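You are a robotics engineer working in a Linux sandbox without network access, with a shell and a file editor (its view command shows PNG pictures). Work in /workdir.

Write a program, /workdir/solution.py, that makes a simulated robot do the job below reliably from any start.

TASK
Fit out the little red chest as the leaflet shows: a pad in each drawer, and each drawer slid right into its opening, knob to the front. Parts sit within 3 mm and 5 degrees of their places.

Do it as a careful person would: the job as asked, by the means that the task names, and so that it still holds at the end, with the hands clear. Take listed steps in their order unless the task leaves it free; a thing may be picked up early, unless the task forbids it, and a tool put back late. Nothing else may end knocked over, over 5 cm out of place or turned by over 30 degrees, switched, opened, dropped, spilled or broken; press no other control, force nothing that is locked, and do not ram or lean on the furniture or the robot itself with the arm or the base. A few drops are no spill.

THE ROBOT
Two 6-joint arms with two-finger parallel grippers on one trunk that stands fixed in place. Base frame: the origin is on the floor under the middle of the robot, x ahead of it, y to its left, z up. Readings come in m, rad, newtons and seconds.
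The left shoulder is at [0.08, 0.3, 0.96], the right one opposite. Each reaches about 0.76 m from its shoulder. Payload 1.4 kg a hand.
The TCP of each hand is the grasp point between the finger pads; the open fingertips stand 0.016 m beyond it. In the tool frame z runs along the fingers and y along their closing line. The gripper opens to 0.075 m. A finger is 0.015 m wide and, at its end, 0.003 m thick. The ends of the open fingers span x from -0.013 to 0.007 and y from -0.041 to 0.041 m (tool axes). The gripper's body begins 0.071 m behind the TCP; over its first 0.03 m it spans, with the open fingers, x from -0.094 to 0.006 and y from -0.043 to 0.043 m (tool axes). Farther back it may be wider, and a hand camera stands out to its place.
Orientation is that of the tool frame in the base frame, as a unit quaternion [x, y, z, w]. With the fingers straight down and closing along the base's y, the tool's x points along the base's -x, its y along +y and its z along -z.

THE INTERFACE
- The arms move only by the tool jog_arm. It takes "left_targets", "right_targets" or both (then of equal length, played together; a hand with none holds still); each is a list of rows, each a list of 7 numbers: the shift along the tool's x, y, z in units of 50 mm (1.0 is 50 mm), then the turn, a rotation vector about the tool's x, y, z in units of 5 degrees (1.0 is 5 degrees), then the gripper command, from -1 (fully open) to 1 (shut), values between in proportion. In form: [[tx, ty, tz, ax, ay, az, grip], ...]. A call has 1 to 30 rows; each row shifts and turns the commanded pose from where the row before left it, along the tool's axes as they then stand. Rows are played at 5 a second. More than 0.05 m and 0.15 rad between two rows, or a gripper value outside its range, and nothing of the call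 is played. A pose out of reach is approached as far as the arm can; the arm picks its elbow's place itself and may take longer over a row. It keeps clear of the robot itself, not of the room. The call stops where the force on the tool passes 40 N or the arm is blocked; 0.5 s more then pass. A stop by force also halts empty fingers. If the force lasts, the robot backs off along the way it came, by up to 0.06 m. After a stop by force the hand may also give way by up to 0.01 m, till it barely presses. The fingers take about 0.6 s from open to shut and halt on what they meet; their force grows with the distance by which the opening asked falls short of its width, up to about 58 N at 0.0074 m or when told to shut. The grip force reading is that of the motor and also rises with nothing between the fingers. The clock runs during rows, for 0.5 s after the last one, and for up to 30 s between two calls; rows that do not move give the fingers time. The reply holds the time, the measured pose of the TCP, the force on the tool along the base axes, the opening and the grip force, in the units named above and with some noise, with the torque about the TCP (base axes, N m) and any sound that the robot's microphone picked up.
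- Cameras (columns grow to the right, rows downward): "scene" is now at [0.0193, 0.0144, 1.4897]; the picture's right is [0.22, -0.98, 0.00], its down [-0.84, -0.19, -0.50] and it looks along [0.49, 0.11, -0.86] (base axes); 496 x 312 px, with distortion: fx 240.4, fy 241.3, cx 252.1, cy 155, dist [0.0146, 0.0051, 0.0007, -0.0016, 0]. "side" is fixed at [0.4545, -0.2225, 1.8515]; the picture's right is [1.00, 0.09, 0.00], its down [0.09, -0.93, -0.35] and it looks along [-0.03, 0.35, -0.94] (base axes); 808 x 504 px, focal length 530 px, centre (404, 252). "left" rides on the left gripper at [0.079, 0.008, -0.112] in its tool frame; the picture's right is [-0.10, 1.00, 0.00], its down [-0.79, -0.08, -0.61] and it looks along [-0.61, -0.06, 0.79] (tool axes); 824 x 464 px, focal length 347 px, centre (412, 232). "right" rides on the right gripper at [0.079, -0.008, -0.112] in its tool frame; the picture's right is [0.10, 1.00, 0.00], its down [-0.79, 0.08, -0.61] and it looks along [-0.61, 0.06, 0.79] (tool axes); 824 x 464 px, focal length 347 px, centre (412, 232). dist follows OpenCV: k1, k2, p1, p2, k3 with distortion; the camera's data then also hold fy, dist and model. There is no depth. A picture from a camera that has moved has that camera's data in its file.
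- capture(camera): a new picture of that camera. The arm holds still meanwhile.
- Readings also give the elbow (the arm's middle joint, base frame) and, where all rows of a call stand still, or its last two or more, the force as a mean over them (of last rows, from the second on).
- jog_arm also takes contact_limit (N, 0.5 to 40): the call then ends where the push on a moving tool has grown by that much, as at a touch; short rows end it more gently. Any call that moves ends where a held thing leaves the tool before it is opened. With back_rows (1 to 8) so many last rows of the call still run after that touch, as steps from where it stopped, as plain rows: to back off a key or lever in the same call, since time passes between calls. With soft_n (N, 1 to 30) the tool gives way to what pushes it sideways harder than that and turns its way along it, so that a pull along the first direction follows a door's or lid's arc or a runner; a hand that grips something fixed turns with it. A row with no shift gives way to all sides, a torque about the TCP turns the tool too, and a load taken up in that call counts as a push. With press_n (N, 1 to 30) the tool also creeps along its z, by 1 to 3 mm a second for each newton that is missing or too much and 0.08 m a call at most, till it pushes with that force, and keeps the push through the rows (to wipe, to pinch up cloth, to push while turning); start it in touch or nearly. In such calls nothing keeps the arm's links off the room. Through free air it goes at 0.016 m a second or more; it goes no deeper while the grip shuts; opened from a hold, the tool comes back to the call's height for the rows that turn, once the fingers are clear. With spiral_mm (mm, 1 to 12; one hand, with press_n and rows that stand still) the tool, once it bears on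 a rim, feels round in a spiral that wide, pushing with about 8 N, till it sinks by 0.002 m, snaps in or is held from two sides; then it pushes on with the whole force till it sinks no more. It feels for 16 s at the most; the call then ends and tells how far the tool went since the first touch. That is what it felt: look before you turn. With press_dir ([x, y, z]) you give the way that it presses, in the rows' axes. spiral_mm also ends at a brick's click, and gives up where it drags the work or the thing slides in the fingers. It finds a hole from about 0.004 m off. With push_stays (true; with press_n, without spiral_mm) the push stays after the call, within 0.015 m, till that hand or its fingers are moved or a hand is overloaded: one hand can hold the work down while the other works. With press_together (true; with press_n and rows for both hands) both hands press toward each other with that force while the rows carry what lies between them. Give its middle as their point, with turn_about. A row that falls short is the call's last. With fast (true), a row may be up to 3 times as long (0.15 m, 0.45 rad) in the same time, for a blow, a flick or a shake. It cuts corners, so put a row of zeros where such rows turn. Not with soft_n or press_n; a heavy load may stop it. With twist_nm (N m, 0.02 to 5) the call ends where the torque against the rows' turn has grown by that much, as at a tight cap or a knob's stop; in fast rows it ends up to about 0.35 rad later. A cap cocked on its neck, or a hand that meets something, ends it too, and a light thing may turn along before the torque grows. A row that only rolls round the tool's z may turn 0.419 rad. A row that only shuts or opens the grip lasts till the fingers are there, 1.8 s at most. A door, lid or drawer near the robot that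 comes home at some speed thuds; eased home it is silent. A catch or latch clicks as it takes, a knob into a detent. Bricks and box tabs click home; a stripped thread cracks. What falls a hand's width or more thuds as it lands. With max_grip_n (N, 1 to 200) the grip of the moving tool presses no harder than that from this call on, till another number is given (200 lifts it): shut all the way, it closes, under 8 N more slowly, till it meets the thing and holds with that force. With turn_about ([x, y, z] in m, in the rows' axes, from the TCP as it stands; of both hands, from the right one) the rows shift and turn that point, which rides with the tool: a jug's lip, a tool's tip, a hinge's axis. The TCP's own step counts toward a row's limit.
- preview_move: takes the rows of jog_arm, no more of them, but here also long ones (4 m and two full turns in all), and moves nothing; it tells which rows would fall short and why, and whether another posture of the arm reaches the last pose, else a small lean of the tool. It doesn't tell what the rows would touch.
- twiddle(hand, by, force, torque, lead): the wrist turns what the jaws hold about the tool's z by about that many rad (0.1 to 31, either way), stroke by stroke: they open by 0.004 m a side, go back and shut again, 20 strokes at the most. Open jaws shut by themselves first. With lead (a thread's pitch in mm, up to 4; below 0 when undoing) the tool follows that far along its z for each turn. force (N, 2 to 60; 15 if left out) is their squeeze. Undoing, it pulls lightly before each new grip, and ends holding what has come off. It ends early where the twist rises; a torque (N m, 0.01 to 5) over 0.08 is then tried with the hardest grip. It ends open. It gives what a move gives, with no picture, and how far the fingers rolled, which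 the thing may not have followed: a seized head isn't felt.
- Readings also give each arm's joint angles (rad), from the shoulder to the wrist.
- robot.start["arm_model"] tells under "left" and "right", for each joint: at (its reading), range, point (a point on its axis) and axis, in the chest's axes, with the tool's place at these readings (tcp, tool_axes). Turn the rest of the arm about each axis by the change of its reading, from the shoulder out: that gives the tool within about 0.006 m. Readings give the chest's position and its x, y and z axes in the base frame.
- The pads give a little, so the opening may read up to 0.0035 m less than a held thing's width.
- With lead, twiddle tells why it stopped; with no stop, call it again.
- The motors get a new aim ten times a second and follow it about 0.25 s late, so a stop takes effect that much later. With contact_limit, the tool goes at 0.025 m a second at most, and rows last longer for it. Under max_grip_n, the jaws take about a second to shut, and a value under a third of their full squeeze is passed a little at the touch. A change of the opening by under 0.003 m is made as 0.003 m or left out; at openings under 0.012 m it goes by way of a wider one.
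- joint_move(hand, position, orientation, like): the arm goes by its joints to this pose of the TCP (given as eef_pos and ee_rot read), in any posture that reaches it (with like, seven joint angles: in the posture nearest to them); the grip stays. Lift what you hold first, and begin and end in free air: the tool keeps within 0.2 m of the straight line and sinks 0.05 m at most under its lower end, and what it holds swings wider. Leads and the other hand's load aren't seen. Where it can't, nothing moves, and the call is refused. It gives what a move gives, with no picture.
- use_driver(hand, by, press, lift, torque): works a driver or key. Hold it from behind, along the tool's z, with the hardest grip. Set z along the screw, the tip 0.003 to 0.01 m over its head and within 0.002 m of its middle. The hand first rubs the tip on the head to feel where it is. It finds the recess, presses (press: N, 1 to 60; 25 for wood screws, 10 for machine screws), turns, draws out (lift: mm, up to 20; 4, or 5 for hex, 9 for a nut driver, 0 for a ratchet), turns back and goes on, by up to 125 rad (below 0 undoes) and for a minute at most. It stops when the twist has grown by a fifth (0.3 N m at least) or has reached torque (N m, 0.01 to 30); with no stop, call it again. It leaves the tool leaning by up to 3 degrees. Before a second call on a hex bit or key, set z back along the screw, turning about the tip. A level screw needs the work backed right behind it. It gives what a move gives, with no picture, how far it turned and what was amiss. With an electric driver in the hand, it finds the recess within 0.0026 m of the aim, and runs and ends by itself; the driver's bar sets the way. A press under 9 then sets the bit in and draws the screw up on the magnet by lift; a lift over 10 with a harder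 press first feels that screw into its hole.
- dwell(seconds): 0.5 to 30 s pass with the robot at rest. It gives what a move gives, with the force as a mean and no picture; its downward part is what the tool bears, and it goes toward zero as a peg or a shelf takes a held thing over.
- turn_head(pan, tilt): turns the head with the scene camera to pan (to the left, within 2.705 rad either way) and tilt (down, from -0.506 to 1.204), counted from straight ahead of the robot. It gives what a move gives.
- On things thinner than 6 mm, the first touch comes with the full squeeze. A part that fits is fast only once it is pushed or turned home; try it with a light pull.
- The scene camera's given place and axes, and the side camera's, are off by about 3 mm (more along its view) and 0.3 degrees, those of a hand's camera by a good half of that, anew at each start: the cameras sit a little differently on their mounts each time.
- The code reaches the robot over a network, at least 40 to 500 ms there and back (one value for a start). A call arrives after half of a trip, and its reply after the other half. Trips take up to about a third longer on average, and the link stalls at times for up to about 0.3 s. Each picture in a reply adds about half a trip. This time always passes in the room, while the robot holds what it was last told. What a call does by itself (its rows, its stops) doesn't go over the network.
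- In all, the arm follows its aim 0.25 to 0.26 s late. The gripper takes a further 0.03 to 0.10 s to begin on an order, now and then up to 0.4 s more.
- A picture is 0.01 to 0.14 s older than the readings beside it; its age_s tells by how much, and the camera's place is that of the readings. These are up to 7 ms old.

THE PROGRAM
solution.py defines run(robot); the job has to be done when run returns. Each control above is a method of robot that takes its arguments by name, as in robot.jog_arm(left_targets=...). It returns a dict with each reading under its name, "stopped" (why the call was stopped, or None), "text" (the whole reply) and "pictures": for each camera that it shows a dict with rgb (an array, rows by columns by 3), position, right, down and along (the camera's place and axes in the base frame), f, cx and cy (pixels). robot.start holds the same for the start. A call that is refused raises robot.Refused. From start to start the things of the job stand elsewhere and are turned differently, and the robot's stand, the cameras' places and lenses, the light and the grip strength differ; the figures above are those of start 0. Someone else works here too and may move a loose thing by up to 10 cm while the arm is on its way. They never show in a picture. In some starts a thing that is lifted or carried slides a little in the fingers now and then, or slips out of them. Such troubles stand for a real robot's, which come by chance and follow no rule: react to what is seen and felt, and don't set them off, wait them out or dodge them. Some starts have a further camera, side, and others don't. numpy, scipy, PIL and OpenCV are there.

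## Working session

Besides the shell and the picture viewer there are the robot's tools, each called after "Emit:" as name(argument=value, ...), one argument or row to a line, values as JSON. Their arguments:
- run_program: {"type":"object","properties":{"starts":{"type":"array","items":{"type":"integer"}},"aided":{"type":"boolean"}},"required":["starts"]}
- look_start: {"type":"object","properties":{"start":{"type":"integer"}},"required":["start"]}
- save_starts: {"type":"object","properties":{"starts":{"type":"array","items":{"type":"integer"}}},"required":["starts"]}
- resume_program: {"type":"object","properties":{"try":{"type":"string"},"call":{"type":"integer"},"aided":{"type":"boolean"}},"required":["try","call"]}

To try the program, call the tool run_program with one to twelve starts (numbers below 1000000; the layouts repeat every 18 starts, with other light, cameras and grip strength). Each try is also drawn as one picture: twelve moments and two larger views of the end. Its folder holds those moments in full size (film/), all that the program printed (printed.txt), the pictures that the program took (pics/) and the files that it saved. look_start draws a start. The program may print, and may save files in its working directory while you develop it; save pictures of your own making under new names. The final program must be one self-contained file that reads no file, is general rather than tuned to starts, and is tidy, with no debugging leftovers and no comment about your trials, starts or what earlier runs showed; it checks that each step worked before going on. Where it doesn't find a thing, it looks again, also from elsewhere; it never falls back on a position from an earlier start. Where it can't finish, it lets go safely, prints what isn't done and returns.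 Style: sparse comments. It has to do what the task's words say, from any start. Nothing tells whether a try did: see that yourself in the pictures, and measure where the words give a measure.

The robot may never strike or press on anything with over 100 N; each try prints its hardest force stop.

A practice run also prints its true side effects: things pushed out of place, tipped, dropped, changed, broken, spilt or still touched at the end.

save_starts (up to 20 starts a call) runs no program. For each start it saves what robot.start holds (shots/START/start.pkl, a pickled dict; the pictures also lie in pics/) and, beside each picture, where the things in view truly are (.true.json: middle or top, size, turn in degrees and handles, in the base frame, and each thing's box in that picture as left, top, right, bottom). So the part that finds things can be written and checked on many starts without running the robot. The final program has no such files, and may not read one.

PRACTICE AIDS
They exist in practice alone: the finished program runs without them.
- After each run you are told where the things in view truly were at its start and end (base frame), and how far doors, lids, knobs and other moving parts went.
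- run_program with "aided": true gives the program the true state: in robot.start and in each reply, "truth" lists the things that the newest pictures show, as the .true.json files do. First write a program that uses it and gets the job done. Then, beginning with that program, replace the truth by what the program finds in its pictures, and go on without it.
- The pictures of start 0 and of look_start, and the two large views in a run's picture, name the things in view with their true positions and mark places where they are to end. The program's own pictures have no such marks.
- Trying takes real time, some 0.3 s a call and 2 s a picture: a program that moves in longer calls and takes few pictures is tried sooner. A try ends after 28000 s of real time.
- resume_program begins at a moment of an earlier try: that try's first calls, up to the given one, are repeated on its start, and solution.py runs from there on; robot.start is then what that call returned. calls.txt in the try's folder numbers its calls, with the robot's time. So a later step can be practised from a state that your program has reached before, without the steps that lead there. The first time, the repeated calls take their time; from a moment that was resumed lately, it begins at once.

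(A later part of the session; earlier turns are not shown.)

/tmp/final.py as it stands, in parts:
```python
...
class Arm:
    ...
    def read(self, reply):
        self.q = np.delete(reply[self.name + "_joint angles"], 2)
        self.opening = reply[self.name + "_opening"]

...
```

View /workdir/runs/037_start1012/film.png

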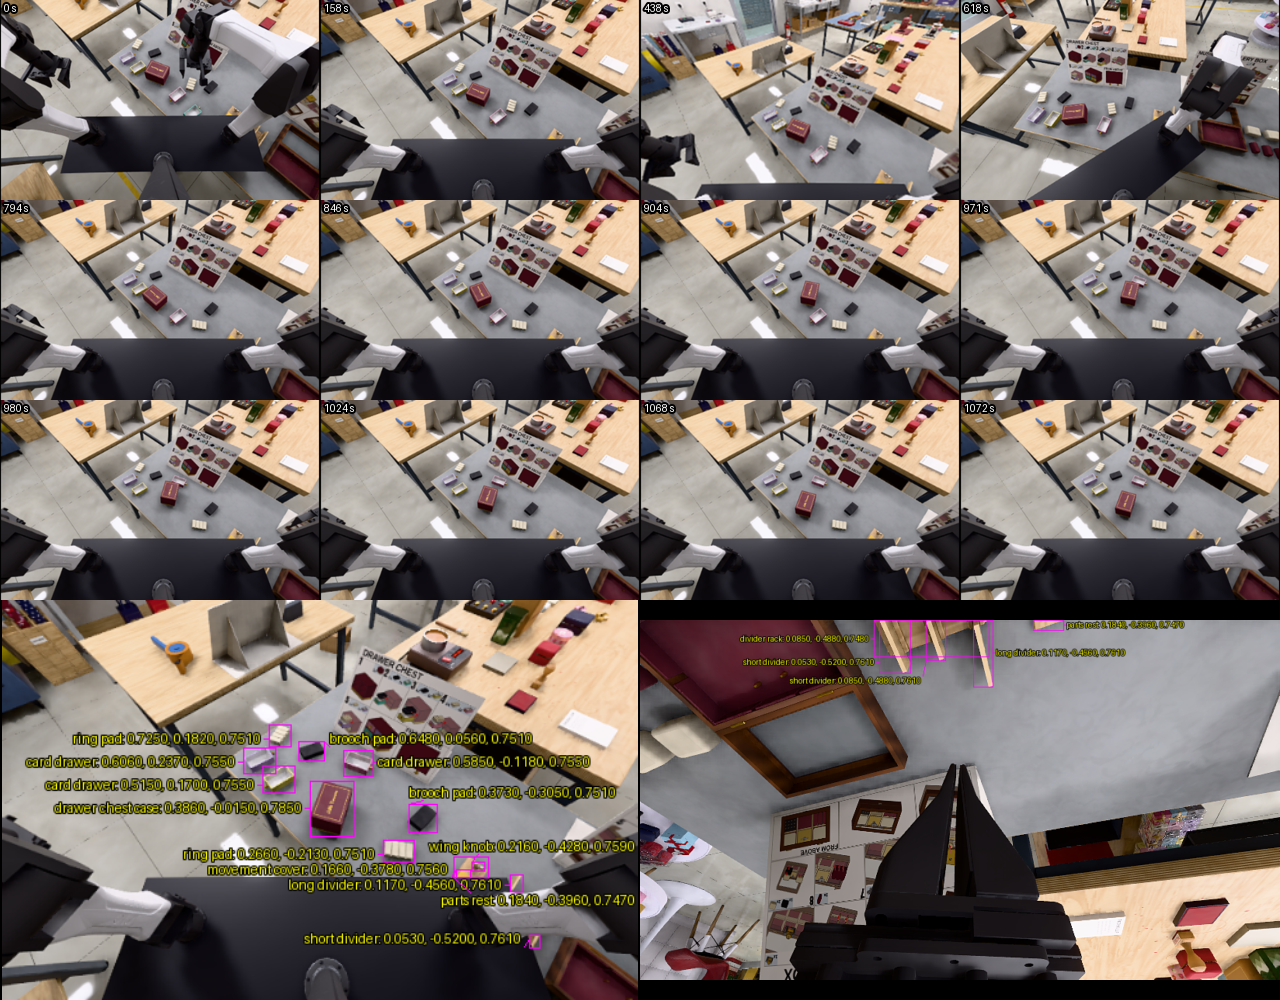

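```bash
cd /workdir; ls runs/037_start1012/pics | grep png | head -70 | tr '\n' ' '; cat dev/t_fuzz.py | head -70; cat dev/fuzz.sh
```

```text
000_left.png 000_right.png 000_scene.png 000_side.png 008_scene.png 011_left.png 016_scene.png 022_right.png 030_scene.png 032_scene.png 034_scene.png 036_scene.png 040_right.png 043_right.png 048_right.png 052_right.png 059_left.png 067_right.png 074_scene.png 076_scene.png 078_scene.png 080_scene.png 084_right.png 086_right.png 094_left.png 096_left.png 099_left.png 104_right.png 109_scene.png 111_scene.png 113_scene.png 115_scene.png 118_right.png 121_right.png 128_left.png 130_left.png 134_left.png 140_right.png 145_scene.png 147_scene.png 149_scene.png 151_scene.png 154_right.png 157_right.png 160_right.png 167_left.png 169_left.png 175_right.png 180_scene.png 182_scene.png 184_scene.png 186_scene.png 190_left.png 198_right.png 201_right.png 208_left.png 210_left.png 215_right.png 220_scene.png 222_scene.png 224_scene.png 226_scene.png 229_right.png 231_right.png 238_left.png 243_right.png 249_left.png 254_right.png 260_scene.png 262_scene.png # planner and paths against an ideal arm, with noise, slips, drops and a moved thing
from lib import *
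import lib,traceback,io
K=pickle.load(open('/workdir/dev/kinds.pkl','rb'))
class Rob:
    Refused=KeyboardInterrupt
    def __init__(s,n):
        s.start=pickle.load(open(f'../shots/{n}/start.pkl','rb')); s.pic=pickle.load(open(glob.glob(f'../runs/00[67]_start{n}/shot01.pkl')[0],'rb'))['pic']
    def turn_head(s,**k): pass
    def capture(s,camera): return {'pictures':{'scene':s.pic}}
def xy(T): return '(%d,%d,%d)'%(T[0,3]*1000,T[1,3]*1000,np.degrees(yaw_of(T)))
G={}
def follow(a,corners,pace,free=True): a.q=a.aim=np.array(corners[-1])
def grip(a,span): a.span=span; a.opening=span if span>0 else 0.0 if G.get('dropped') else 0.055 if G['kind'] in DRAWERS else 0.04
Arm.follow=follow; Arm.grip=grip; Arm.look=lambda a:None; Arm.park=lambda a:None
lib.knob_lead=lambda *a:1.0
SIG=np.array([0.01,0.018,0.025,0.045,0.035,0.055,0.005,0.005,0.002])
class Dry(Fitter):
    live=False
    def say(s,t): s.acts.append(t)
    def n(s,*k): return s.rng.normal(size=len(k))*k
    def free(s,t,T,m=0.002): return s.world.clearance(placed(T,outline(t.kind)),t)>m-0.003 and s.world.footing(t.kind,T[None])[0]>0
    def jitter(s,t,*k):
        for _ in range(5):
            x,y,a=s.n(*k); T=flat(t.T)@shift(x,y)@rz(a)
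            if s.free(t,T): t.T=T; return
    def survey(s):
        if not s.live: return super().survey()
        for t in s.missing(): t.T=flat(t.last)
        if s.jolt is not None and len(s.acts)>=s.jolt:
            s.jolt=None; w=s.world
            for _ in range(200):
                t=w.chest if s.rng.random()<0.35 and not w.out else w.parts[s.rng.integers(len(w.parts))]; a=s.rng.uniform(0,6.28); d=s.rng.uniform(0.05,0.1); T=shift(d*np.cos(a),d*np.sin(a))@t.T@rz(s.n(0.3)[0])
                if s.free(t,T,0.012) and w.room(placed(T,outline(t.kind)))>0.012 and np.hypot(T[0,3]-.08,abs(T[1,3])-.3)<0.67 and T[0,3]>0.2: t.T=T; s.say(f'[{t.kind} jolted {xy(T)}]'); break
    def seek(s,t):
        if not s.live: return super().seek(t)
        t.T=flat(t.last)
    def review(s,v):
        if not s.live: super().review(v)
    def find(s,*a):
        if not s.live: super().find(*a)
    def measure(s,arm,view,t): s.jitter(t,0.001,0.001,0.012); arm.offset=0.85*arm.offset+0.15*s.true[arm.name]+s.n(*SIG)*0.06
    def regard(s,arm,view):
        if s.rng.random()<0.03*s.slippy:
            y,z,a=s.n(0.004,0.006,0.1); arm.held=arm.held@shift(0,y,-abs(z))@rx(a); s.say('[slip]')
    def sight(s,arm): return inv(s.world.chest.T)@arm.pose@arm.held
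    def check_pad(s,*a): pass
    def gauge(s,arm,near): s.inspect(arm,s.world.chest,near)
    def find_front(s): s.front_known=True
    def travel(s,arm,goal):
        q0=arm.q; super().travel(arm,goal)
        if arm.load and s.rng.random()<0.04*s.slippy:
            t=arm.load
            for _ in range(30):
                q=q0+(goal-q0)*s.rng.random(); T=flat(arm.forward(q)@arm.held)@shift(*s.n(0.012,0.012))@rz(s.n(0.25)[0])
                if s.free(t,T): t.last,arm.load=T,None; arm.opening=0.0; s.say(f'[dropped {xy(T)}]'); raise Trouble('dropped')
    def pick(s,arm,t,g): G['kind']=t.kind; s.say(f'{arm.name[0]}:pick {t.kind}{xy(t.T)}'); super().pick(arm,t,g)
    def put(s,arm,place): t=arm.load; s.say(f'put{xy(place)}'); super().put(arm,place); s.jitter(t,0.003,0.003,0.03)
    def drag(s,arm,t,hand,o,sh,place):
        G['kind']=t.kind; T0=t.T; s.say(f'{arm.name[0]}:{"TUG" if o>SHUT else "DRAG"} {t.kind}{xy(T0)}>{xy(place)}'); super().drag(arm,t,hand,o,sh,place)
        T=pose(p=(T0-place)[:3,3]*s.rng.uniform(-0.03,0.2))@place
        if s.free(t,T): t.T=T
        s.jitter(t,0.004,0.004,0.15)
    def push(s,arm,stroke,hand,count):
        c=s.world.chest; T0=c.T; s.say(f'{arm.name[0]}:PUSH{stroke}{"H" if HOOKED[hand] else ""}x{count}'); super().push(arm,stroke,hand,count)
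        c.T=T0@pushed(PUSH_TWISTS[stroke]*(1+s.n(.15,.15,.15)),float(count)); s.say(xy(c.T))
    def fill(s,arm,d,f): s.say('fill'); super().fill(arm,d,f)
    def slide(s,arm,cell,sl):
        s.say('slide')
        if s.rng.random()<0.06: s.reach(arm,s.world.chest.T@sl[0]@inv(arm.held)); raise Trouble('missed')
# fuzz.sh seeds : all layouts on two cores
export OMP_NUM_THREADS=1
cd /workdir/dev
python t_fuzz.py $1 0 1 2 3 4 5 6 7 > /tmp/f0.txt 2>&1 &
python t_fuzz.py $1 8 9 10 11 12 13 14 15 16 17 > /tmp/f1.txt 2>&1; wait
cat /tmp/f0.txt /tmp/f1.txt > /tmp/fuzz.txt; echo "ok $(grep -c ' OK ' /tmp/fuzz.txt) fail $(grep -c ' FAIL ' /tmp/fuzz.txt)"
grep -o '!<[^>]*>' /tmp/fuzz.txt | sed -E 's/teal|yellow|pink|purple|black|cream|left|right/X/g' | sort | uniq -c | sort -rn
awk '$3=="FAIL"{print $1,$2,$5,$6}' /tmp/fuzz.txt | tr '\n' ';'
```

```bash
cd /workdir; python - <<'E'
import cv2,numpy as np
ns=['016_scene','022_right','040_right','043_right','048_right','052_right','084_right','118_right','229_right']
ims=[]
for n in ns:
    im=cv2.resize(cv2.imread(f'runs/037_start1012/pics/{n}.png'),(560,315)); cv2.putText(im,n,(5,20),0,0.6,(0,255,255),2); ims.append(im)
cv2.imwrite('/tmp/m.png',np.vstack([np.hstack(ims[i:i+3]) for i in (0,3,6)]))
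E
sed -n 70,120p dev/t_fuzz.py
```

```text
        if s.rng.random()<0.06: s.reach(arm,s.world.chest.T@sl[0]@inv(arm.held)); raise Trouble('missed')
        super().slide(arm,cell,sl)
    def poke(s,arm,cell,style): s.say(arm.name[0]+':poke'); super().poke(arm,cell,style); s.world.set_in(cell,0.0)
    def let_go(s,arm): s.say('LETGO'); super().let_go(arm)
def dry(n,seed):
    Arm.window.cache_clear(); f=Dry(Rob(n)); f.acts=[]; f.rng=np.random.default_rng(seed*100+n); w=f.world
    for a in f.arms: a.q=a.aim=PARK.copy()
    f.survey(); f.live=True
    for t in w.things():
        k,T=min([x for x in K[n] if x[0]==t.kind],key=lambda x:gap(x[1],t.T)[0]); t.T=facing(t.T,T)
    f.true={a.name:f.n(*SIG)*0.8 for a in f.arms}
    f.jolt=int(f.rng.choice([0,0,0,2,8])) if seed%2 else None; f.slippy=seed%3==2
    lib.print=lambda *a:f.say('!<'+str(a[-1])+'>')
    t0=time.time()
    try: f.work()
    except Exception: f.say(traceback.format_exc())
    print(n,'s%d'%seed,'FAIL' if list(f.left_undone()) else 'OK','%.0fs'%(time.time()-t0),len(f.acts),'!%d'%sum(a[0]=='!' for a in f.acts),' '.join(f.acts),flush=True)
    return f
if __name__=='__main__':
    for seed in map(int,sys.argv[1].split(',')):
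        for n in map(int,sys.argv[2:]): dry(n,seed)
```

View /tmp/m.png

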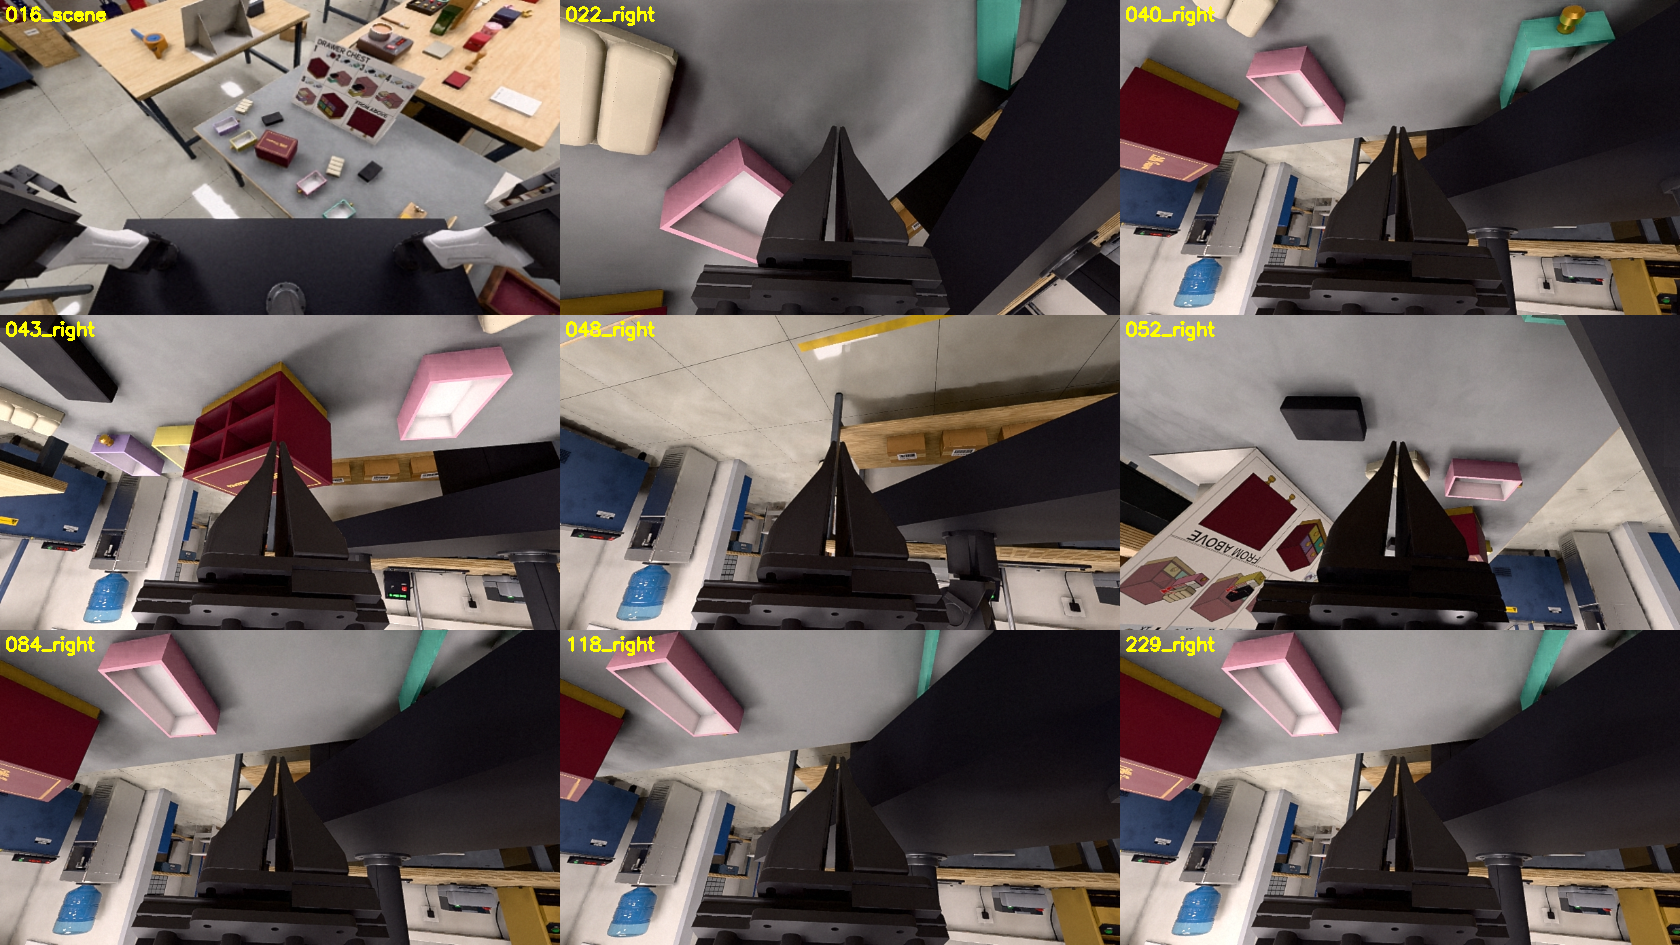

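```bash
cd /workdir; sed -n 1,124p dev/harness.py | cut -c1-230
```

```text
# dev wrapper: logs every action against the truth, saves overlays of the hand fits
from lib import *
import lib
LOG=open('log.txt','w') if os.getcwd()!='/workdir/dev' else sys.stdout
def log(*a): print(*a,file=LOG,flush=True)
def xy(T): return 'None' if T is None else '(%.0f,%.0f,%.0f)'%(T[0,3]*1000,T[1,3]*1000,np.degrees(yaw_of(T)))
S={}
def name(k): return k if isinstance(k,str) else 'sq'+k[0]
def injected(robot):
    import json
    c=[t['centre'] for t in robot.start.get('truth') or [] if 'chest' in t['name']]; plan=json.load(open('/workdir/dev/inject.json'))
    log('cwd',os.getcwd(),c)
    return sum(n for x,y,n in plan if c and np.hypot(c[0][0]-x,c[0][1]-y)<0.004)
class Spy:
    def __init__(s,robot): s.r=robot; s.start=robot.start; s.Refused=robot.Refused; s.n=0; s.last=robot.start; s.truth=None; s.k=0; s.p=0; S['spy']=s; s.rng=np.random.default_rng(); s.drops=injected(robot)
    def __getattr__(s,name):
        def call(**k):
            s.n+=1
            arm=S['f'].busy if 'f' in S and hasattr(S['f'],'busy') else None
            if name=='jog_arm' and s.drops and arm and arm.load and S.get('travel') and len(k.get(arm.name+'_targets',[]))>3 and s.rng.random()<0.17:
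                s.drops-=1; key=arm.name+'_targets'; rows=k[key][:int(s.rng.integers(1,len(k[key])))]
                s.r.jog_arm(**{key:rows},max_grip_n=10); s.r.jog_arm(**{key:[[0]*6+[-0.75]]*2}); r=s.r.jog_arm(**{key:[[0]*6+[1]]*2},max_grip_n=10)
                r=dict(r,stopped='injected drop')
            else: r=getattr(s.r,name)(**k)
            if name=='capture': s.truth=r.get('truth'); s.pic=r['pictures'][k['camera']]; s.p=s.n
            else:
                s.last=r
                if 'sound' in r.get('text','') or 'hear' in r.get('text',''): log('  SOUND',s.n,[l for l in r['text'].split('\n') if 'sound' in l or 'hear' in l])
            if ' short' in r.get('text',''): log('  SHORT',s.n,[l[:200] for l in r['text'].split('\n') if ' short' in l])
            if r.get('stopped'): log('  STOP',s.n,name,r['stopped'][:150])
            return r
        return call
    def near(s,T,r=0.06):
        out=[]
        for t in s.truth or []:
            if t['name']!='leaflet' and np.hypot(*(np.array(t['centre'][:2])-T[:2,3]))<r:
                G=truth_pose(t); out.append('%s(%.0f,%.0f,%.0f z%.0f%s)'%(t['name'].split()[0 if 'pad' in t['name'] else 1],G[0,3]*1000,G[1,3]*1000,t['yaw'],t['centre'][2]*1000-740,' t%.0f'%t['tilt'] if t['tilt']>0.9 else ''))
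        return ' '.join(out)
_fit=lib.fit
def fit(view,thing,start,others,spread):
    r=_fit(view,thing,start,others,spread); spy=S['spy']
    if view.size[0]>400:
        if spread!=ROUGH or len(others)<3: log('      fit',spy.p,thing.kind,'%.2f'%r[1],'moved',vec(inv(start)@r[0]))
        S.setdefault('fits',[]).append((thing.kind,r[1],r[0])); spy.k+=1
        if spread not in (ROUGH,GRIPPED) or r[1]>S.get('best',(0,0))[1] or S['best'][0]!=spy.p:
            if spread==ROUGH: S['best']=(spy.p,r[1])
            cv2.imwrite(f'v{spy.p:04d}_{name(thing.kind)}.jpg',draw(view,thing.items(r[0])+others),[1,88])
            pickle.dump(dict(pic={k:v for k,v in spy.pic.items() if k!='rgb'},T=view.T,kind=thing.kind,inside=thing.inside,start=start,others=others,spread=spread,result=r,truth=spy.truth,opening=S['f'].busy.opening,mount=S['f'].b
    return r
lib.fit=fit
VERBOSE=[0]
_play=Arm.play
def play(self,aims,moving=True):
    q0=self.q.copy()
    try: _play(self,aims,moving)
    finally:
        e=self.forward(aims[-1])[:3,3]-self.pose[:3,3]
        if VERBOSE[0] or np.linalg.norm(e)>0.018: log('      play',self.robot.n,len(aims),'lag',np.round(e*1000),'at',np.round(self.pose[:3,3]*1000),'q3 %.2f'%self.q[2])
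Arm.play=play
def wrap_action(name,describe):
    inner=getattr(Fitter,name)
    def outer(self,*a):
        log(f'{self.robot.n:4d} {name}',describe(self,*a))
        S['target']=a[1] if name=='fill' else self.world.chest if name=='slide' else None
        try: return inner(self,*a)
        except Trouble as e: log('   !!',name,e); raise
    setattr(Fitter,name,outer)
def which(G,g): return int(np.argmin([abs(x-g).sum() for x in G]))
wrap_action('pick',lambda s,arm,t,g:f'{arm.name} {t.kind} {xy(t.T)} g{which(GRASPS[t.kind],g)}')
wrap_action('put',lambda s,arm,p:f'{arm.name} {xy(p)}')
wrap_action('drag',lambda s,arm,t,h,o,sh,p:f'{arm.name} {t.kind} {xy(t.T)}>{xy(p)} {"pinch" if o>SHUT else ""} lean %.1f'%np.arccos(-h[2,2]))
wrap_action('push',lambda s,arm,st,h,c:f'{arm.name} {xy(s.world.chest.T)} stroke {st} x{c} hand {h}{"H" if HOOKED[h] else ""} > {xy(s.world.chest.T@pushed(PUSH_TWISTS[st],float(c)))}')
wrap_action('fill',lambda s,arm,d,f:f'{arm.name} {d.kind} {xy(d.T)}')
wrap_action('slide',lambda s,arm,c,sl:f'{arm.name} cell {c} side {which(SLIDINGS[c],sl)} {xy(s.world.chest.T)}')
wrap_action('poke',lambda s,arm,c,st:f'{arm.name} cell {c} style {st}')
wrap_action('tamp',lambda s,arm,d,h:f'{arm.name} {d.kind}')
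wrap_action('topple',lambda s,arm,d,h:f'{arm.name} {d.kind} {vec(d.T)}')
wrap_action('find_front',lambda s:'')
wrap_action('seek',lambda s,t:f'{t.kind} last {xy(t.last)}')
wrap_action('level',lambda s,t:f'{t.kind} {vec(t.T)}')
wrap_action('let_go',lambda s,arm:'')
wrap_action('set_down',lambda s,arm:'')
_measure=Fitter.measure
def measure(self,arm,view,thing):
    T0=thing.T; S['fits']=[]
    try: _measure(self,arm,view,thing)
    finally: log('    measure',self.robot.p,thing.kind,np.round([f[1] for f in S['fits']][:6],2),xy(T0),'>',xy(thing.T),'|',self.robot.near(thing.T if thing.T is not None else T0))
Fitter.measure=measure
_regard=Fitter.regard
def regard(self,arm,view):
    _regard(self,arm,view); t=S.get('target'); tr=self.robot.truth
    if t is not None and t.T is not None and tr:
        L=arm.pose@arm.held; names={'chest':'drawer chest case','black':'brooch pad','cream':'ring pad'}
        def true(kind,T):
            c=[x for x in tr if x['name']==names.get(kind,'card drawer')]
            return min(c,key=lambda x:np.linalg.norm(np.array(x['centre'])-T[:3,3])) if c else None
        a,b=true(t.kind,t.T),true(arm.load.kind,L)
        if a and b:
            c=(0,0,0.011) if arm.load.kind in PADS else (0,-0.0075,0.015)
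            e=apply(inv(t.T)@L,c)[0]-apply(inv(facing(truth_pose(a),t.T)),b['centre'])[0]
            log('      in-hand error',np.round(e*1000,1),'tilt est %.0f true %.0f'%(np.degrees(np.arccos((inv(t.T)@L)[2,2])),b['tilt']))
Fitter.regard=regard
_gauge=Fitter.gauge
def gauge(self,*a):
    _gauge(self,*a); log('    out',np.round(np.array(self.world.out)*1000,1))
Fitter.gauge=gauge
_survey=Fitter.survey
def survey(self):
    w=self.world; before={t:t.T for t in [w.chest]+w.parts}
    try: _survey(self)
    finally:
        for t,T in before.items():
            if T is not t.T: log('    survey',self.robot.p,t.kind,xy(T),'>',xy(t.T),'|',self.robot.near(t.T if t.T is not None else t.last,0.02 if t.T is not None else 0.15) if t.T is not None or t.last is not None else '')
Fitter.survey=survey
_travel=Fitter.travel
def travel(self,*a):
    S['travel']=True
    try: _travel(self,*a)
    finally: S['travel']=False
Fitter.travel=travel
_init=Fitter.__init__
def init(self,robot): S['f']=self; _init(self,robot)
Fitter.__init__=init
lib.note=log
```

```bash
cd /workdir; sed -n 1,150p src/c_view.py
```

```text
# ---------------------------------------------------------------- pictures

# One finger, with y counted outward from its inner face, and the gripper's body (tool frame).
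FINGER = np.array([[3, 0, 16], [-9, 0, 16], [3, 2, 16], [-9, 2, 16], [-23, 0, 1], [-54, 0, -43],
                   [-60, 0, -67], [3, 25, -50], [3, 26, -67], [4, 0, -67], [-50, 25, -60]]) / 1000
BODY = grid((-0.094, 0.004), (-0.045, 0.045), (-0.0605, -0.1))
BEAM = grid((-0.05, 0.157), (-0.412, 0.412), (0.8, 0.89))


class View:
    """A picture with its colours taken relative to the table's grey."""

    def __init__(self, picture, camera, solids, spot, grey=np.full(3, 140.0)):
        self.move(camera)
        self.f = np.array([picture["f"], picture.get("fy", picture["f"])])
        self.centre = np.array([picture["cx"], picture["cy"]]) - 0.5
        rgb = np.asarray(picture["rgb"])[..., :3].astype(np.float32)
        if picture.get("dist") is not None:
            K = np.array([[self.f[0], 0, self.centre[0]], [0, self.f[1], self.centre[1]], [0, 0, 1]])
            rgb = cv2.undistort(rgb, K, np.asarray(picture["dist"], float))
        self.size = rgb.shape[:2]
        self.open = self.beside(solids, 2)
        self.grey = self.table_grey(rgb, spot, np.log(grey * np.sqrt(140 / grey.mean())))
        self.rgb = rgb / self.grey
        # A camera's black level tints the darkest tones by a few counts.
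        tint = self.rgb - (light := self.rgb.mean(2, keepdims=True))
        counts = np.linalg.norm(tint, axis=2, keepdims=True) * self.grey.mean()
        self.rgb -= tint * ramp(light, 0.6, 0.4) * 5 / np.maximum(counts, 5)
        # Overexposure clips red first, which would turn cream greenish.
        red, green, blue = np.moveaxis(self.rgb, 2, 0)
        red += ramp(rgb[..., 0], 246, 252) * np.maximum(green + 0.4 * (green - blue) - red, 0)
        self.dazzled, self.maps = ramp(rgb.max(2), 246, 253), {}

    def move(self, camera):
        self.T, self.origin = camera, camera[:3, 3]

    def beside(self, solids, margin=0):
        """Mask of the pixels that none of these convex solids covers."""
        hidden = np.zeros(self.size, np.uint8)
        for points in solids:
            outline = np.round(np.clip(self.project(points), -9999, 9999)).astype(np.int32)
            cv2.fillConvexPoly(hidden, cv2.convexHull(outline), 1)
        return 1 - cv2.dilate(hidden, np.ones((2 * margin + 1,) * 2, np.uint8)).astype(np.float32)

    def project(self, points):
        local = (points - self.origin) @ self.T[:3, :3]
        return local[..., :2] / np.maximum(local[..., 2:], 0.005) * self.f + self.centre

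    def rays(self, pixels):
        xy = (pixels - self.centre) / self.f
        return np.concatenate([xy, np.ones_like(xy[..., :1])], -1) @ self.T[:3, :3].T

    @staticmethod
    def sample(image, pixels):
        count = pixels.size // 2
        rows = np.zeros((count // 1000 + 1, 1000, 2), np.float32)
        rows.reshape(-1, 2)[:count] = np.clip(pixels.reshape(-1, 2), -9, 9999)
        values = cv2.remap(image, rows, None, cv2.INTER_LINEAR)
        return values.reshape((-1,) + image.shape[2:])[:count].reshape(pixels.shape[:-1] + image.shape[2:])

    def table_grey(self, rgb, spot, usual):
        steps = np.linspace(-0.16, 0.16, 40)
        pixels = self.project(grid(steps + spot[0], steps + spot[1], [TABLE]))
        logs = np.log(self.sample(rgb, pixels)[self.sample(self.open, pixels) > 0.99] + 1)
        middle = usual
        for width in (0.13, 0.1, 0.08, 0.08):
            off = logs - middle
            light = off.sum(1) / 3
            weight = np.exp(-(light / 0.35) ** 2 - ((off - light[:, None]) ** 2).sum(1) / width ** 2)
            middle = (weight @ logs + 15 * usual) / (weight.sum() + 15)
        return np.exp(middle).astype(np.float32)

    def likeness(self, colour):
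        if colour not in self.maps:
            self.maps[colour] = likeness(cv2.GaussianBlur(self.rgb, (0, 0), 0.6), colour)
        return self.maps[colour]

    def telling(self, colour):
        """The pixels' weights as evidence: overexposed ones don't speak against a light colour."""
        return self.open * (1 - (colour != "black") * self.dazzled * (1 - self.likeness(colour)))


def ramp(value, zero, one):
    return np.clip((value - zero) / (one - zero), 0, 1)


def likeness(rgb, colour):
    """How much each pixel looks like that colour, from 0 to 1."""
    light = rgb.mean(-1)
    tint = (rgb - light[..., None]) / (light[..., None] + 0.15)
    strength = np.linalg.norm(tint, axis=-1)
    if colour == "table":
        return ramp(light, 0.35, 0.55) * ramp(light, 1.45, 1.2) * ramp(strength, 0.075, 0.04)
    if colour == "black":
        return ramp(light, 0.62, 0.42) * ramp(strength, 0.25, 0.12)
    if colour == "lining":
        return ramp(light, 1.0, 1.3) * ramp(strength, 0.16, 0.07)
    hue = np.mean(COLOURS[colour], 0).astype(np.float32)
    hue -= hue.mean()
    along = tint @ (hue / np.linalg.norm(hue))
    pure = along - 1.3 * np.sqrt(np.maximum(strength ** 2 - along ** 2, 0))
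    if colour == "cream":
        return ramp(pure, 0.02, 0.07) * ramp(along, 0.36, 0.26) * ramp(light, 0.5, 1.0)
    full = {"red": 0.3, "gold": 0.4, "yellow": 0.19, "purple": 0.08}.get(colour, 0.14)
    return ramp(pure, 0.15 * full, full)


def tones(rgb):
    light = rgb.mean(-1, keepdims=True) + 0.15
    return np.log(light[..., 0]), (rgb + 0.15 - light) / light


def edge_matches(view, items, reach):
    """Samples of the first item's edges, with the shifts (px) at which the picture shows such an edge."""
    shape, T = SHAPES[items[0][0]], items[0][1]
    points = apply(T, shape.edge)
    pixels = view.project(points)
    along = view.project(points + 0.001 * shape.edge_along @ T[:3, :3].T) - pixels
    along /= np.linalg.norm(along, axis=1, keepdims=True) + 1e-9
    normal = along[:, ::-1] * (1, -1)
    beside = pixels[:, None] + np.array([[-1.5], [-0.3], [0.3], [1.5]]) * normal[:, None]
    drawn = cast(view.origin, view.rays(beside).reshape(-1, 3), items)[1].reshape(-1, 4, 3)
    keep = (view.sample(view.open, beside).min(1) > 0.99) & (abs(drawn[:, 1] - drawn[:, 2]).max(1) > 0.06)
    keep &= (abs(drawn[:, 0] - drawn[:, 3]).max(1) > 0.06)
    keep &= cast(view.origin, points - view.origin, items)[0] > 0.998
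    points, pixels, normal, along, drawn = (a[keep] for a in (points, pixels, normal, along, drawn))

    steps = np.arange(-reach - 2.25, reach + 2.5, 0.5)
    line = pixels[:, None] + steps[:, None] * normal[:, None]
    shown = sum(view.sample(view.rgb, line + t * along[:, None]) for t in (-2, -1, 0, 1, 2)) / 5
    slope = np.linalg.norm(shown[:, 3:] + shown[:, 2:-1] - shown[:, 1:-2] - shown[:, :-3], axis=2)
    before, peak, after = slope[:, 1:-3], slope[:, 2:-2], slope[:, 3:-1]
    light, tint = tones(shown)
    wanted_light, wanted_tint = tones(drawn[:, [0, 3]])
    slack = 0.025 + 0.38 * np.linalg.norm(wanted_tint, axis=2).max(1, keepdims=True) + 0.06 * np.exp(-light)
    misfit = 0.0
    for i, part in enumerate((slice(0, -7), slice(7, None))):
        misfit += ((tint[:, part] - wanted_tint[:, i, None]) ** 2).sum(2) / slack[:, part] ** 2
        misfit += (light[:, part] - wanted_light[:, i, None]) ** 2 / 1.45 ** 2
    tone, wanted = (np.dstack([a, 10 * b]) for a, b in ((light, tint), (wanted_light, wanted_tint)))
    wanted = np.diff(wanted, axis=1)
    size = np.linalg.norm(wanted, axis=2) + 1e-9
    step = np.maximum(((tone[:, 7:] - tone[:, :-7]) * wanted).sum(2) / size, 1e-9)
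    sharpness = peak / np.exp(light[:, 3:-4]) + 1e-9
    strength = 1 / (1 + misfit ** 2) / (1 + ((0.18 + 0.12 * size) / step) ** 2) / (1 + (0.135 / sharpness) ** 2)
    strength *= (peak > before) & (peak >= after) & (view.sample(view.open, line)[:, 3:-4] > 0.99)
    shifts = steps[3:-4] + 0.25 + 0.25 * (after - before) / np.maximum(2 * peak - before - after, 1e-9)
    best = np.argsort(-strength, axis=1)[:, :2 + reach // 5]
```

```bash
cd /workdir; python - <<'E'
import glob,re,numpy as np
runs=sorted(glob.glob('runs/0[23]*_start*/log.txt')); print(len(runs))
ev=[]
for f in runs:
    L=open(f).read().split('\n'); acts=0; touched=set()
    for i,l in enumerate(L):
        m=re.match(r'\s*(\d+) (pick|drag|push|fill|slide|poke|find_front)\b',l)
        if m: acts+=1; last=l
        m=re.match(r'\s+measure (\d+) (\w+) \[.*\] \((-?\d+),(-?\d+),(-?\d+)\) > (None|\((-?\d+),(-?\d+),(-?\d+)\))',l)
        if m and acts<=4:
            a=np.array([int(m[3]),int(m[4])])
            if m[6]=='None':
                b=None
                for l2 in L[i+1:i+40]:
                    m2=re.match(r'\s+survey \d+ %s \S+ > \((-?\d+),(-?\d+),'%m[2],l2)
                    if m2: b=np.array([int(m2[1]),int(m2[2])]); break
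            else: b=np.array([int(m[7]),int(m[8])])
            if b is None or np.linalg.norm(b-a)>35:
                print(f[5:17],'act',acts,last.split()[1],m[2],a,b,None if b is None else int(np.linalg.norm(b-a))); break
E
```

```text
121
020_start4/l act 2 pick black [ 375 -312] [ 443 -303] 68
020_start7/l act 1 find_front chest [509 -61] [597 -63] 88
022_start11/ act 4 pick cream [ 479 -128] [ 502 -215] 89
022_start12/ act 4 fill teal [ 225 -135] [ 227 -174] 39
022_start4/l act 4 fill teal [ 313 -140] [ 253 -168] 66
022_start6/l act 1 find_front chest [532  77] [468  68] 64
025_start108 act 1 find_front chest [364  91] [328 133] 55
027_start205 act 2 pick black [ 682 -318] [ 617 -266] 83
028_start216 act 2 drag black [692 -14] [605 -36] 89
028_start229 act 2 pick black [ 576 -280] [ 528 -336] 73
029_start242 act 4 pick pink [ 357 -295] [ 265 -278] 93
029_start243 act 3 fill teal [ 410 -556] [ 348 -478] 99
029_start244 act 4 drag yellow [220 -82] [ 212 -147] 65
030_start261 act 1 find_front chest [ 420 -240] [ 368 -255] 54
031_start275 act 1 find_front chest [436  75] [387  29] 67
036_start297 act 1 find_front chest [ 415 -234] [ 468 -292] 78
036_start298 act 2 pick black [ 521 -393] [ 482 -447] 66
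```

```bash
cd /workdir; sed -n 150,390p src/c_view.py
```

```text
    best = np.argsort(-strength, axis=1)[:, :2 + reach // 5]
    return points, normal, np.take_along_axis(shifts, best, 1), np.take_along_axis(strength, best, 1)


ROUGH = (0.008, 0.008, 0.006, 0.04, 0.04, 0.08)
NEAR = (0.003, 0.003, 0.003, 0.025, 0.025, 0.03)
LEVEL = (0.006, 0.006, 0.001, 0.005, 0.005, 0.08)
TILTED = (0.008, 0.008, 0.008, 0.15, 0.15, 0.1)
GRIPPED = (0.0008, 0.001, 0.001, 0.02, 0.008, 0.008)
SLIPPED = (0.0015, 0.006, 0.006, 0.12, 0.015, 0.015)
DRAWN = (0.0008, 0.008, 0.0008, 0.008, 0.003, 0.008)
GUESSES = np.random.default_rng(0).normal(size=(2500, 6)) * np.linspace(0, 1.2, 2500)[:, None]
SCANS = np.vstack([np.kron(np.linspace(-2.7, 2.7, 37)[:, None], np.eye(6)), 0.4 * GUESSES[::5]])


def fit(view, thing, start, others, spread):
    """Pose at which the thing's edges lie on the picture's, the share of them that do, and its scatter.

    spread tells how far off the start may be, along and about the thing's own axes.
    """
    T, middle = start, shift(z=SHAPES[thing.kind].height / 2)
    stiffness = np.diag(1 / np.square(spread))
    scale = view.f[0] / np.linalg.norm(start[:3, 3] - view.origin)
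    wide = int(np.clip(2.5 * scale * max(spread[:3]), 6, 45))
    for reach, guesses, widths in ((wide, GUESSES, (3, 2.2, 1.6, 1.2)), (wide, SCANS, (2.5, 1.8, 1.2)),
                                   (8, 0.3 * GUESSES[::5], (2, 1.4, 1.0)), (3, GUESSES[:1], (1.0, 0.7, 0.6))):
        points, normal, shifts, strength = edge_matches(view, thing.items(T) + others, reach)
        if len(points) < 15:
            return T, 0.0, np.array(spread)
        frame = T @ middle
        axes, pixels = frame[:3, :3].T, view.project(points)
        moves = list(axes) + [np.cross(a, points - frame[:3, 3]) for a in axes]
        J = np.stack([((view.project(points + 1e-4 * m) - pixels) * normal).sum(1) for m in moves], 1) / 1e-4
        drift = to_vector(inv(start @ middle) @ frame)

        def votes(changes, width, part=slice(None)):
            misses = (shifts[part] - (changes @ J[part].T)[..., None]).astype(np.float32) / width
            return strength[part] * np.exp(-0.5 * np.minimum(misses ** 2, 50))

        changes = guesses * spread
        changes = changes[np.argsort(-votes(changes, 3.5, slice(0, None, 3)).max(2).sum(1))[:16]]
        for width in np.repeat(widths, 2):
            vote = votes(changes, width)
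            total = vote.sum(2)
            target = (vote * shifts).sum(2) / (total + 1e-9)
            weight = total / (total + 0.3) / (0.8 + width) ** 2
            certainty = (J.T * weight[:, None]) @ J + stiffness
            changes = np.linalg.solve(certainty, ((weight * target) @ J - stiffness @ drift)[..., None])[..., 0]
        best = np.argmax(vote.max(2).sum(1) - 0.5 * (((changes + drift) / spread) ** 2).sum(1))
        T = frame @ from_vector(changes[best]) @ inv(middle)
    support = np.mean(total[best] / (total[best] + 0.1))
    return T, support, np.sqrt(np.diag(np.linalg.inv(certainty[best])))


def refit(view, thing, start, others, narrow, wide):
    """A fit close to the start, unless one farther off is clearly better."""
    close = fit(view, thing, start, others, narrow)
    far = fit(view, thing, close[0], others, wide)
    return far if far[1] > max(close[1] + 0.07, 0.4) else close


# ---------------------------------------------------------------- searching a picture

LEAFLET_LEAN = 0.44
LEAFLET_SIZE = (0.42, 0.293)


def box_probes(half, low, high):
    """Points on a box's sides, and just outside its outline, each with the way it must face."""
    sides, outside = [], []
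    for axis, s in itertools.product((0, 1), (-1, 1)):
        normal = s * np.eye(3)[axis]
        for t in np.linspace(-0.8, 0.8, 5):
            foot = normal * half[axis] + t * half[1 - axis] * np.eye(3)[1 - axis]
            sides += [np.r_[foot + UP * (low + (high - low) * h), normal] for h in (0.25, 0.75)]
            outside += [np.r_[foot + 0.006 * normal, normal],
                        np.r_[foot + 0.006 * normal + UP * high, -normal]]
    return np.array(sides), np.array(outside)


def upward(points):
    return np.hstack([points, np.tile(UP, (len(points), 1))])


def probes(kind):
    """Groups of (colour, weight, points) that tell whether a thing stands at a place."""
    if kind == "leaflet":
        def board(u, v):
            return upward(apply(rx(np.pi / 2 - LEAFLET_LEAN), grid(u, v, [0.0])))
        red = np.vstack([board(np.linspace(0.09, 0.17, 4), np.linspace(0.04, 0.085, 3)),
                         board(np.linspace(-0.185, -0.135, 3), np.linspace(0.155, 0.195, 3))])
        white = np.vstack([board(np.linspace(-0.2, 0.2, 12), [0.008]), board([-0.11, 0.06, 0.2], [0.04, 0.08]),
                           board(np.linspace(0.08, 0.2, 4), [0.27])])
        return [("red", 0.5, red), ("red", -0.5, white), ("lining", 0.5, white),
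                ("lining", -0.5, upward(grid(np.linspace(-0.2, 0.2, 12), [-0.012], [0.0])))]
    shape = SHAPES[kind]
    (w, d), h = shape.half, shape.height
    sides, outside = box_probes(shape.half, 0.016 * (kind == "chest"), h)
    top = upward(grid(np.linspace(-w, w, 4) * 0.8, np.linspace(-d, d, 6) * 0.85, [h]))
    sides = np.vstack([sides, top * (1, 1, 0, 1, 1, -1)])
    if kind in DRAWERS:
        rim = upward(np.vstack([grid((0.0015 - w, w - 0.0015), np.linspace(-d, d, 8) * 0.9, [h]),
                                grid(np.linspace(-w, w, 5) * 0.9, (0.0015 - d, d - 0.0015), [h])]))
        inner = top * (0.7, 0.8, 1, 1, 1, 1)
        return [(kind, 1.0, np.vstack([rim, sides])), (kind, -0.6, inner), (kind, -0.5, outside),
                ("table", 0.15, outside), ("lining", 0.2, inner)]
    colour = "red" if kind == "chest" else kind
    return [(colour, 0.75, np.vstack([top, sides])), (colour, -0.6, outside), ("table", 0.35, outside)]


PROBES = {kind: probes(kind) for kind in ("chest", "leaflet", *DRAWERS, *PADS)}


def rate(view, kind, places, visible, perch=pose()):
    """How well the picture shows the thing at each place (x, y, yaw), lifted and tilted by perch."""
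    c, s = np.cos(places[:, 2:]), np.sin(places[:, 2:])
    total = np.zeros(len(places))
    for colour, weight, probe in PROBES[kind]:
        (x, y, z), (nx, ny, nz) = apply(perch, probe[:, :3]).T, perch[:3, :3] @ probe[:, 3:].T
        points = np.stack([c * x - s * y + places[:, :1], s * x + c * y + places[:, 1:2], z + TABLE + 0 * c], -1)
        sight = view.origin - points
        facing = (c * nx - s * ny) * sight[..., 0] + (s * nx + c * ny) * sight[..., 1] + nz * sight[..., 2]
        facing = np.clip(3 * facing / np.linalg.norm(sight, axis=-1), 0, 1)
        pixels = view.project(points)
        seen = facing * view.sample(visible, pixels)
        count = np.maximum(seen.sum(1), (0.55 if weight > 0 else 0.2) * facing.sum(1) + 1e-6)
        total += weight * (seen * view.sample(view.likeness(colour), pixels)).sum(1) / count
    return total


def search(view, kind, spots, visible, count, perch=pose()):
    """The best places for the thing among the spots (x, y), as (score, pose), best first."""
    shown = view.likeness(PROBES[kind][0][0]) * visible
    if kind == "leaflet":
        yaws = np.arange(0, 2 * np.pi, 0.15)
    else:
        top = grid(*[np.linspace(-0.6, 0.6, 7) * SHAPES[kind].half.max()] * 2, [SHAPES[kind].height + perch[2, 3]])
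        around = np.c_[spots, np.full(len(spots), TABLE)][:, None] + top
        spots = spots[view.sample(shown, view.project(around)).mean(1) > (0.04 if kind in DRAWERS else 0.2)]
        yaws = np.arange(0, np.pi, np.pi / 10)
    if not len(spots):
        return []
    places = np.array([(x, y, yaw) for x, y in spots for yaw in yaws])
    scores = np.concatenate([rate(view, kind, part, visible, perch)
                             for part in np.array_split(places, len(places) // 2000 + 1)])
    found = []
    steps = grid(*[(-1, 0, 1)] * 3) * (1, 1, 4 if kind == "leaflet" else 20)
    while len(found) < count and scores.max() > 0.25:
        best = places[scores.argmax()]
        scores[(np.linalg.norm(places[:, :2] - best[:2], axis=1) < 0.03)
               & (abs(np.sin(places[:, 2] - best[2])) < 0.7)] = 0
        for size in (0.005, 0.005, 0.003, 0.002, 0.001):
            rated = rate(view, kind, best + size * steps, visible, perch)
            best = best + size * steps[rated.argmax()]
        found.append((rated.max(), on_table(*best) @ perch))
    return sorted(found, key=lambda f: -f[0])


def knob_lead(view, drawer, T, others):
    """How much more the picture speaks for the knob at the front of a drawer at T than at its back."""
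    def evidence(T):
        points = apply(T, grid((-0.003, 0, 0.003), (-0.0585, -0.0555), (0.0125, 0.0155, 0.0185)))
        pixels = view.project(points)
        seen = cast(view.origin, points - view.origin, drawer.items(turned(T)) + others)[0] > 1
        red, green, blue = view.sample(view.rgb, pixels).T
        # Brass is more orange than the yellow drawer.
        hue = (red - green) / np.maximum(red - blue, 0.001)
        brass = ramp(hue, 0.16, 0.22) * ramp(hue, 0.55, 0.42) * ramp((red - blue) / (red + 0.05), 0.2, 0.5)
        return np.mean(seen * view.sample(view.open, pixels) * (brass - 0.3))

    return evidence(T) - evidence(turned(T))


def lodgings():
    """Poses of a pad in a drawer's frame: seated, then caught on the rim at an end or a side."""
    found = [shift(z=0.003)]
    for quarter in range(4):
        wall, half = ((0.042, 0.0415), (0.025, 0.0245))[quarter % 2]
        tilt, over = grid(np.linspace(0, 0.8, 9), np.linspace(0.002, half, 6)).T
        over, tilt = (a[(2 * half - over) * np.sin(tilt) < 0.03] for a in (over, tilt))
        turn = rz(quarter * np.pi / 2)
        found += list(turn @ shift(0, wall, 0.03) @ rx(tilt) @ shift(y=over - half) @ inv(turn))
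    return np.array(found)


LODGINGS = lodgings()
SEATED = LODGINGS[0]


def lodging(view, drawer, kind, others):
    """How a pad of that kind lies in the drawer, by its outline in the picture; None if there is none."""
    spots = grid(np.arange(-0.06, 0.06, 0.002), np.arange(-0.09, 0.09, 0.002), [0.03])
    rays = apply(drawer.T, spots) - view.origin
    pixels = view.project(rays + view.origin)
    walls = cast(view.origin, rays, [(drawer.kind, drawer.T)])[0]
    images = view.likeness(kind), view.likeness(drawer.kind), view.telling(kind), view.open
    pad, rim, telling, seen = (view.sample(image, pixels) for image in images)
    alone = view.sample(view.beside([corners(*item, 0.006) for item in others]), pixels)
    covered = [(abs(spots[:, :2]) < (0.0245, 0.0415)).all(1)]
    covered += [cast(view.origin, rays, [(kind, T)])[0] < walls for T in drawer.T @ LODGINGS[1:]]
    evidence = telling * (pad - 0.45) * np.where(walls < np.inf, 1, alone)
    evidence -= 3 * seen * rim * (walls < np.inf) * ~covered[0]
    scores = np.array(covered) @ evidence / (covered[0] @ seen + 1)
    note('    lodging %.2f' % scores[0], scores[1:].argmax() + 1, '%.2f' % scores[1:].max(), 'seen %.2f' % (covered[0] @ seen / covered[0].sum()))
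    scores[0] += 0.04
    return LODGINGS[scores.argmax()] if scores.max() > -0.07 else None


def overlap(view, items):
    """How well the first item's colour fills its outline in the picture, and keeps within it."""
    kind, T = items[0]
    pixels = view.project(corners(kind, T, 0.006)).clip(0, view.size[::-1])
    pixels = grid(*np.linspace(pixels.min(0), pixels.max(0), 36).T)
    colour = PROBES[kind][0][0]
    drawn = likeness(cast(view.origin, view.rays(pixels), items)[1], colour) > 0.5
    shown, seen = (view.sample(image, pixels) for image in (view.likeness(colour), view.telling(colour)))
    return np.minimum(drawn, shown) @ seen / (np.maximum(drawn, shown) @ seen + 20)


def undisturbed(view, earlier, thing):
    """Whether the thing was sighted at its place, and that place looks as it did in the earlier picture."""
    if earlier is None or thing.sighted is None or apart(thing.sighted, thing.T, 0.015, 0.15):
        return False
    points = apply(thing.T, SHAPES[thing.kind].edge)
    now, before = (picture.sample(picture.rgb, picture.project(points)) for picture in (view, earlier))
    return np.std(now - before) < 0.06


def locate_fallen(view, thing, visible, others):
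    """The pose of a part round its last place, where it may lie on its side, on another thing or against it."""
    (w, d), spots = SHAPES[thing.kind].half, thing.last[:2, 3] + grid(*[np.linspace(-0.096, 0.096, 17)] * 2)
    perches = [shift(z=height) for height in (0, 0.027, 0.091)]
    perches += [shift(z=d * np.sin(abs(tilt))) @ rx(tilt) for tilt in (-0.75, -0.5, -0.25, 0.25, 0.5, 0.75)]
    perches += [shift(z=w * np.sin(abs(tilt))) @ ry(tilt) for tilt in (-1.57, -1.1, -0.7, 0.7, 1.1, 1.57)]
    starts = [T for perch in perches for _, T in search(view, thing.kind, spots, visible, 2, perch)]
    best, found = 0.95, None
    for start in starts + [thing.last] * askew(thing.last):
        T, support, _ = fit(view, thing, facing(start, thing.last), others, TILTED if askew(start) else ROUGH)
        if support > 0.4 and (score := support + overlap(view, thing.items(T) + others) - 0.08 * askew(T)) > best:
            best, found = score, T
    return found
```

```bash
cd /workdir; cat dev/x_self.py | cut -c1-200 | head -40; ls runs | tail -60 | tr '\n' ' '
```

```text
from harness import *
def run(robot):
    spy=Spy(robot); f=Fitter(spy); w=f.world; rng=np.random.default_rng(1); out=[]
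    for arm in f.arms: f.park(arm)
    for arm in f.arms:
        S0=pose(p=(0.36,0.3*arm.side,0.97))@tool(0,0.2); f.reach(arm,S0); n=0
        while n<300:
            T=pose(p=(rng.uniform(0.08,0.33),arm.side*rng.uniform(0.05,0.55),rng.uniform(0.82,1.02)))@tool(rng.uniform(-3.14,3.14),rng.uniform(-0.3,0.9))
            q,sl=arm.joints(T)
            if sl<0.02 or q[2]<2.0: continue
            b=arm.balls(q,0.075); r=float(w.room(b))
            if r<0.005: continue
            Q=np.vstack([arm.aim,q]); P=arm.chain(Q,np.zeros(9))[2]
            rows=np.c_[to_vector(inv(P[:-1])@P[1:])/np.repeat((0.05,np.radians(5)),3),-np.ones(len(P)-1)]
            try: text=robot.preview_move(**{arm.name+'_targets':rows.tolist()})['text']
            except spy.Refused as e: text='REF '+str(e)
            out.append((arm.name,T,q,r,text)); n+=1
        f.park(arm)
    pickle.dump(out,open('self.pkl','wb'))
029_start239 029_start242 029_start243 029_start244 029_start245 029_start246 029_start248 030_start239 030_start244 030_start252 030_start253 030_start255 030_start256 030_start257 030_start259 030_start261 030_start262 030_start264 030_start268 031_start270 031_start272 031_start275 031_start276 031_start278 031_start280 031_start281 031_start282 031_start283 031_start284 031_start285 031_start287 032_start270 033_start270 034_start270 034_start288 034_start293 034_start306 035_start288 035_start293 036_start270 036_start280 036_start289 036_start291 036_start292 036_start295 036_start297 036_start298 036_start300 036_start311 036_start316 036_start324 037_start1008 037_start1009 037_start1010 037_start1011 037_start1012 037_start1013 037_start1014 037_start1015 037_start1016 
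```

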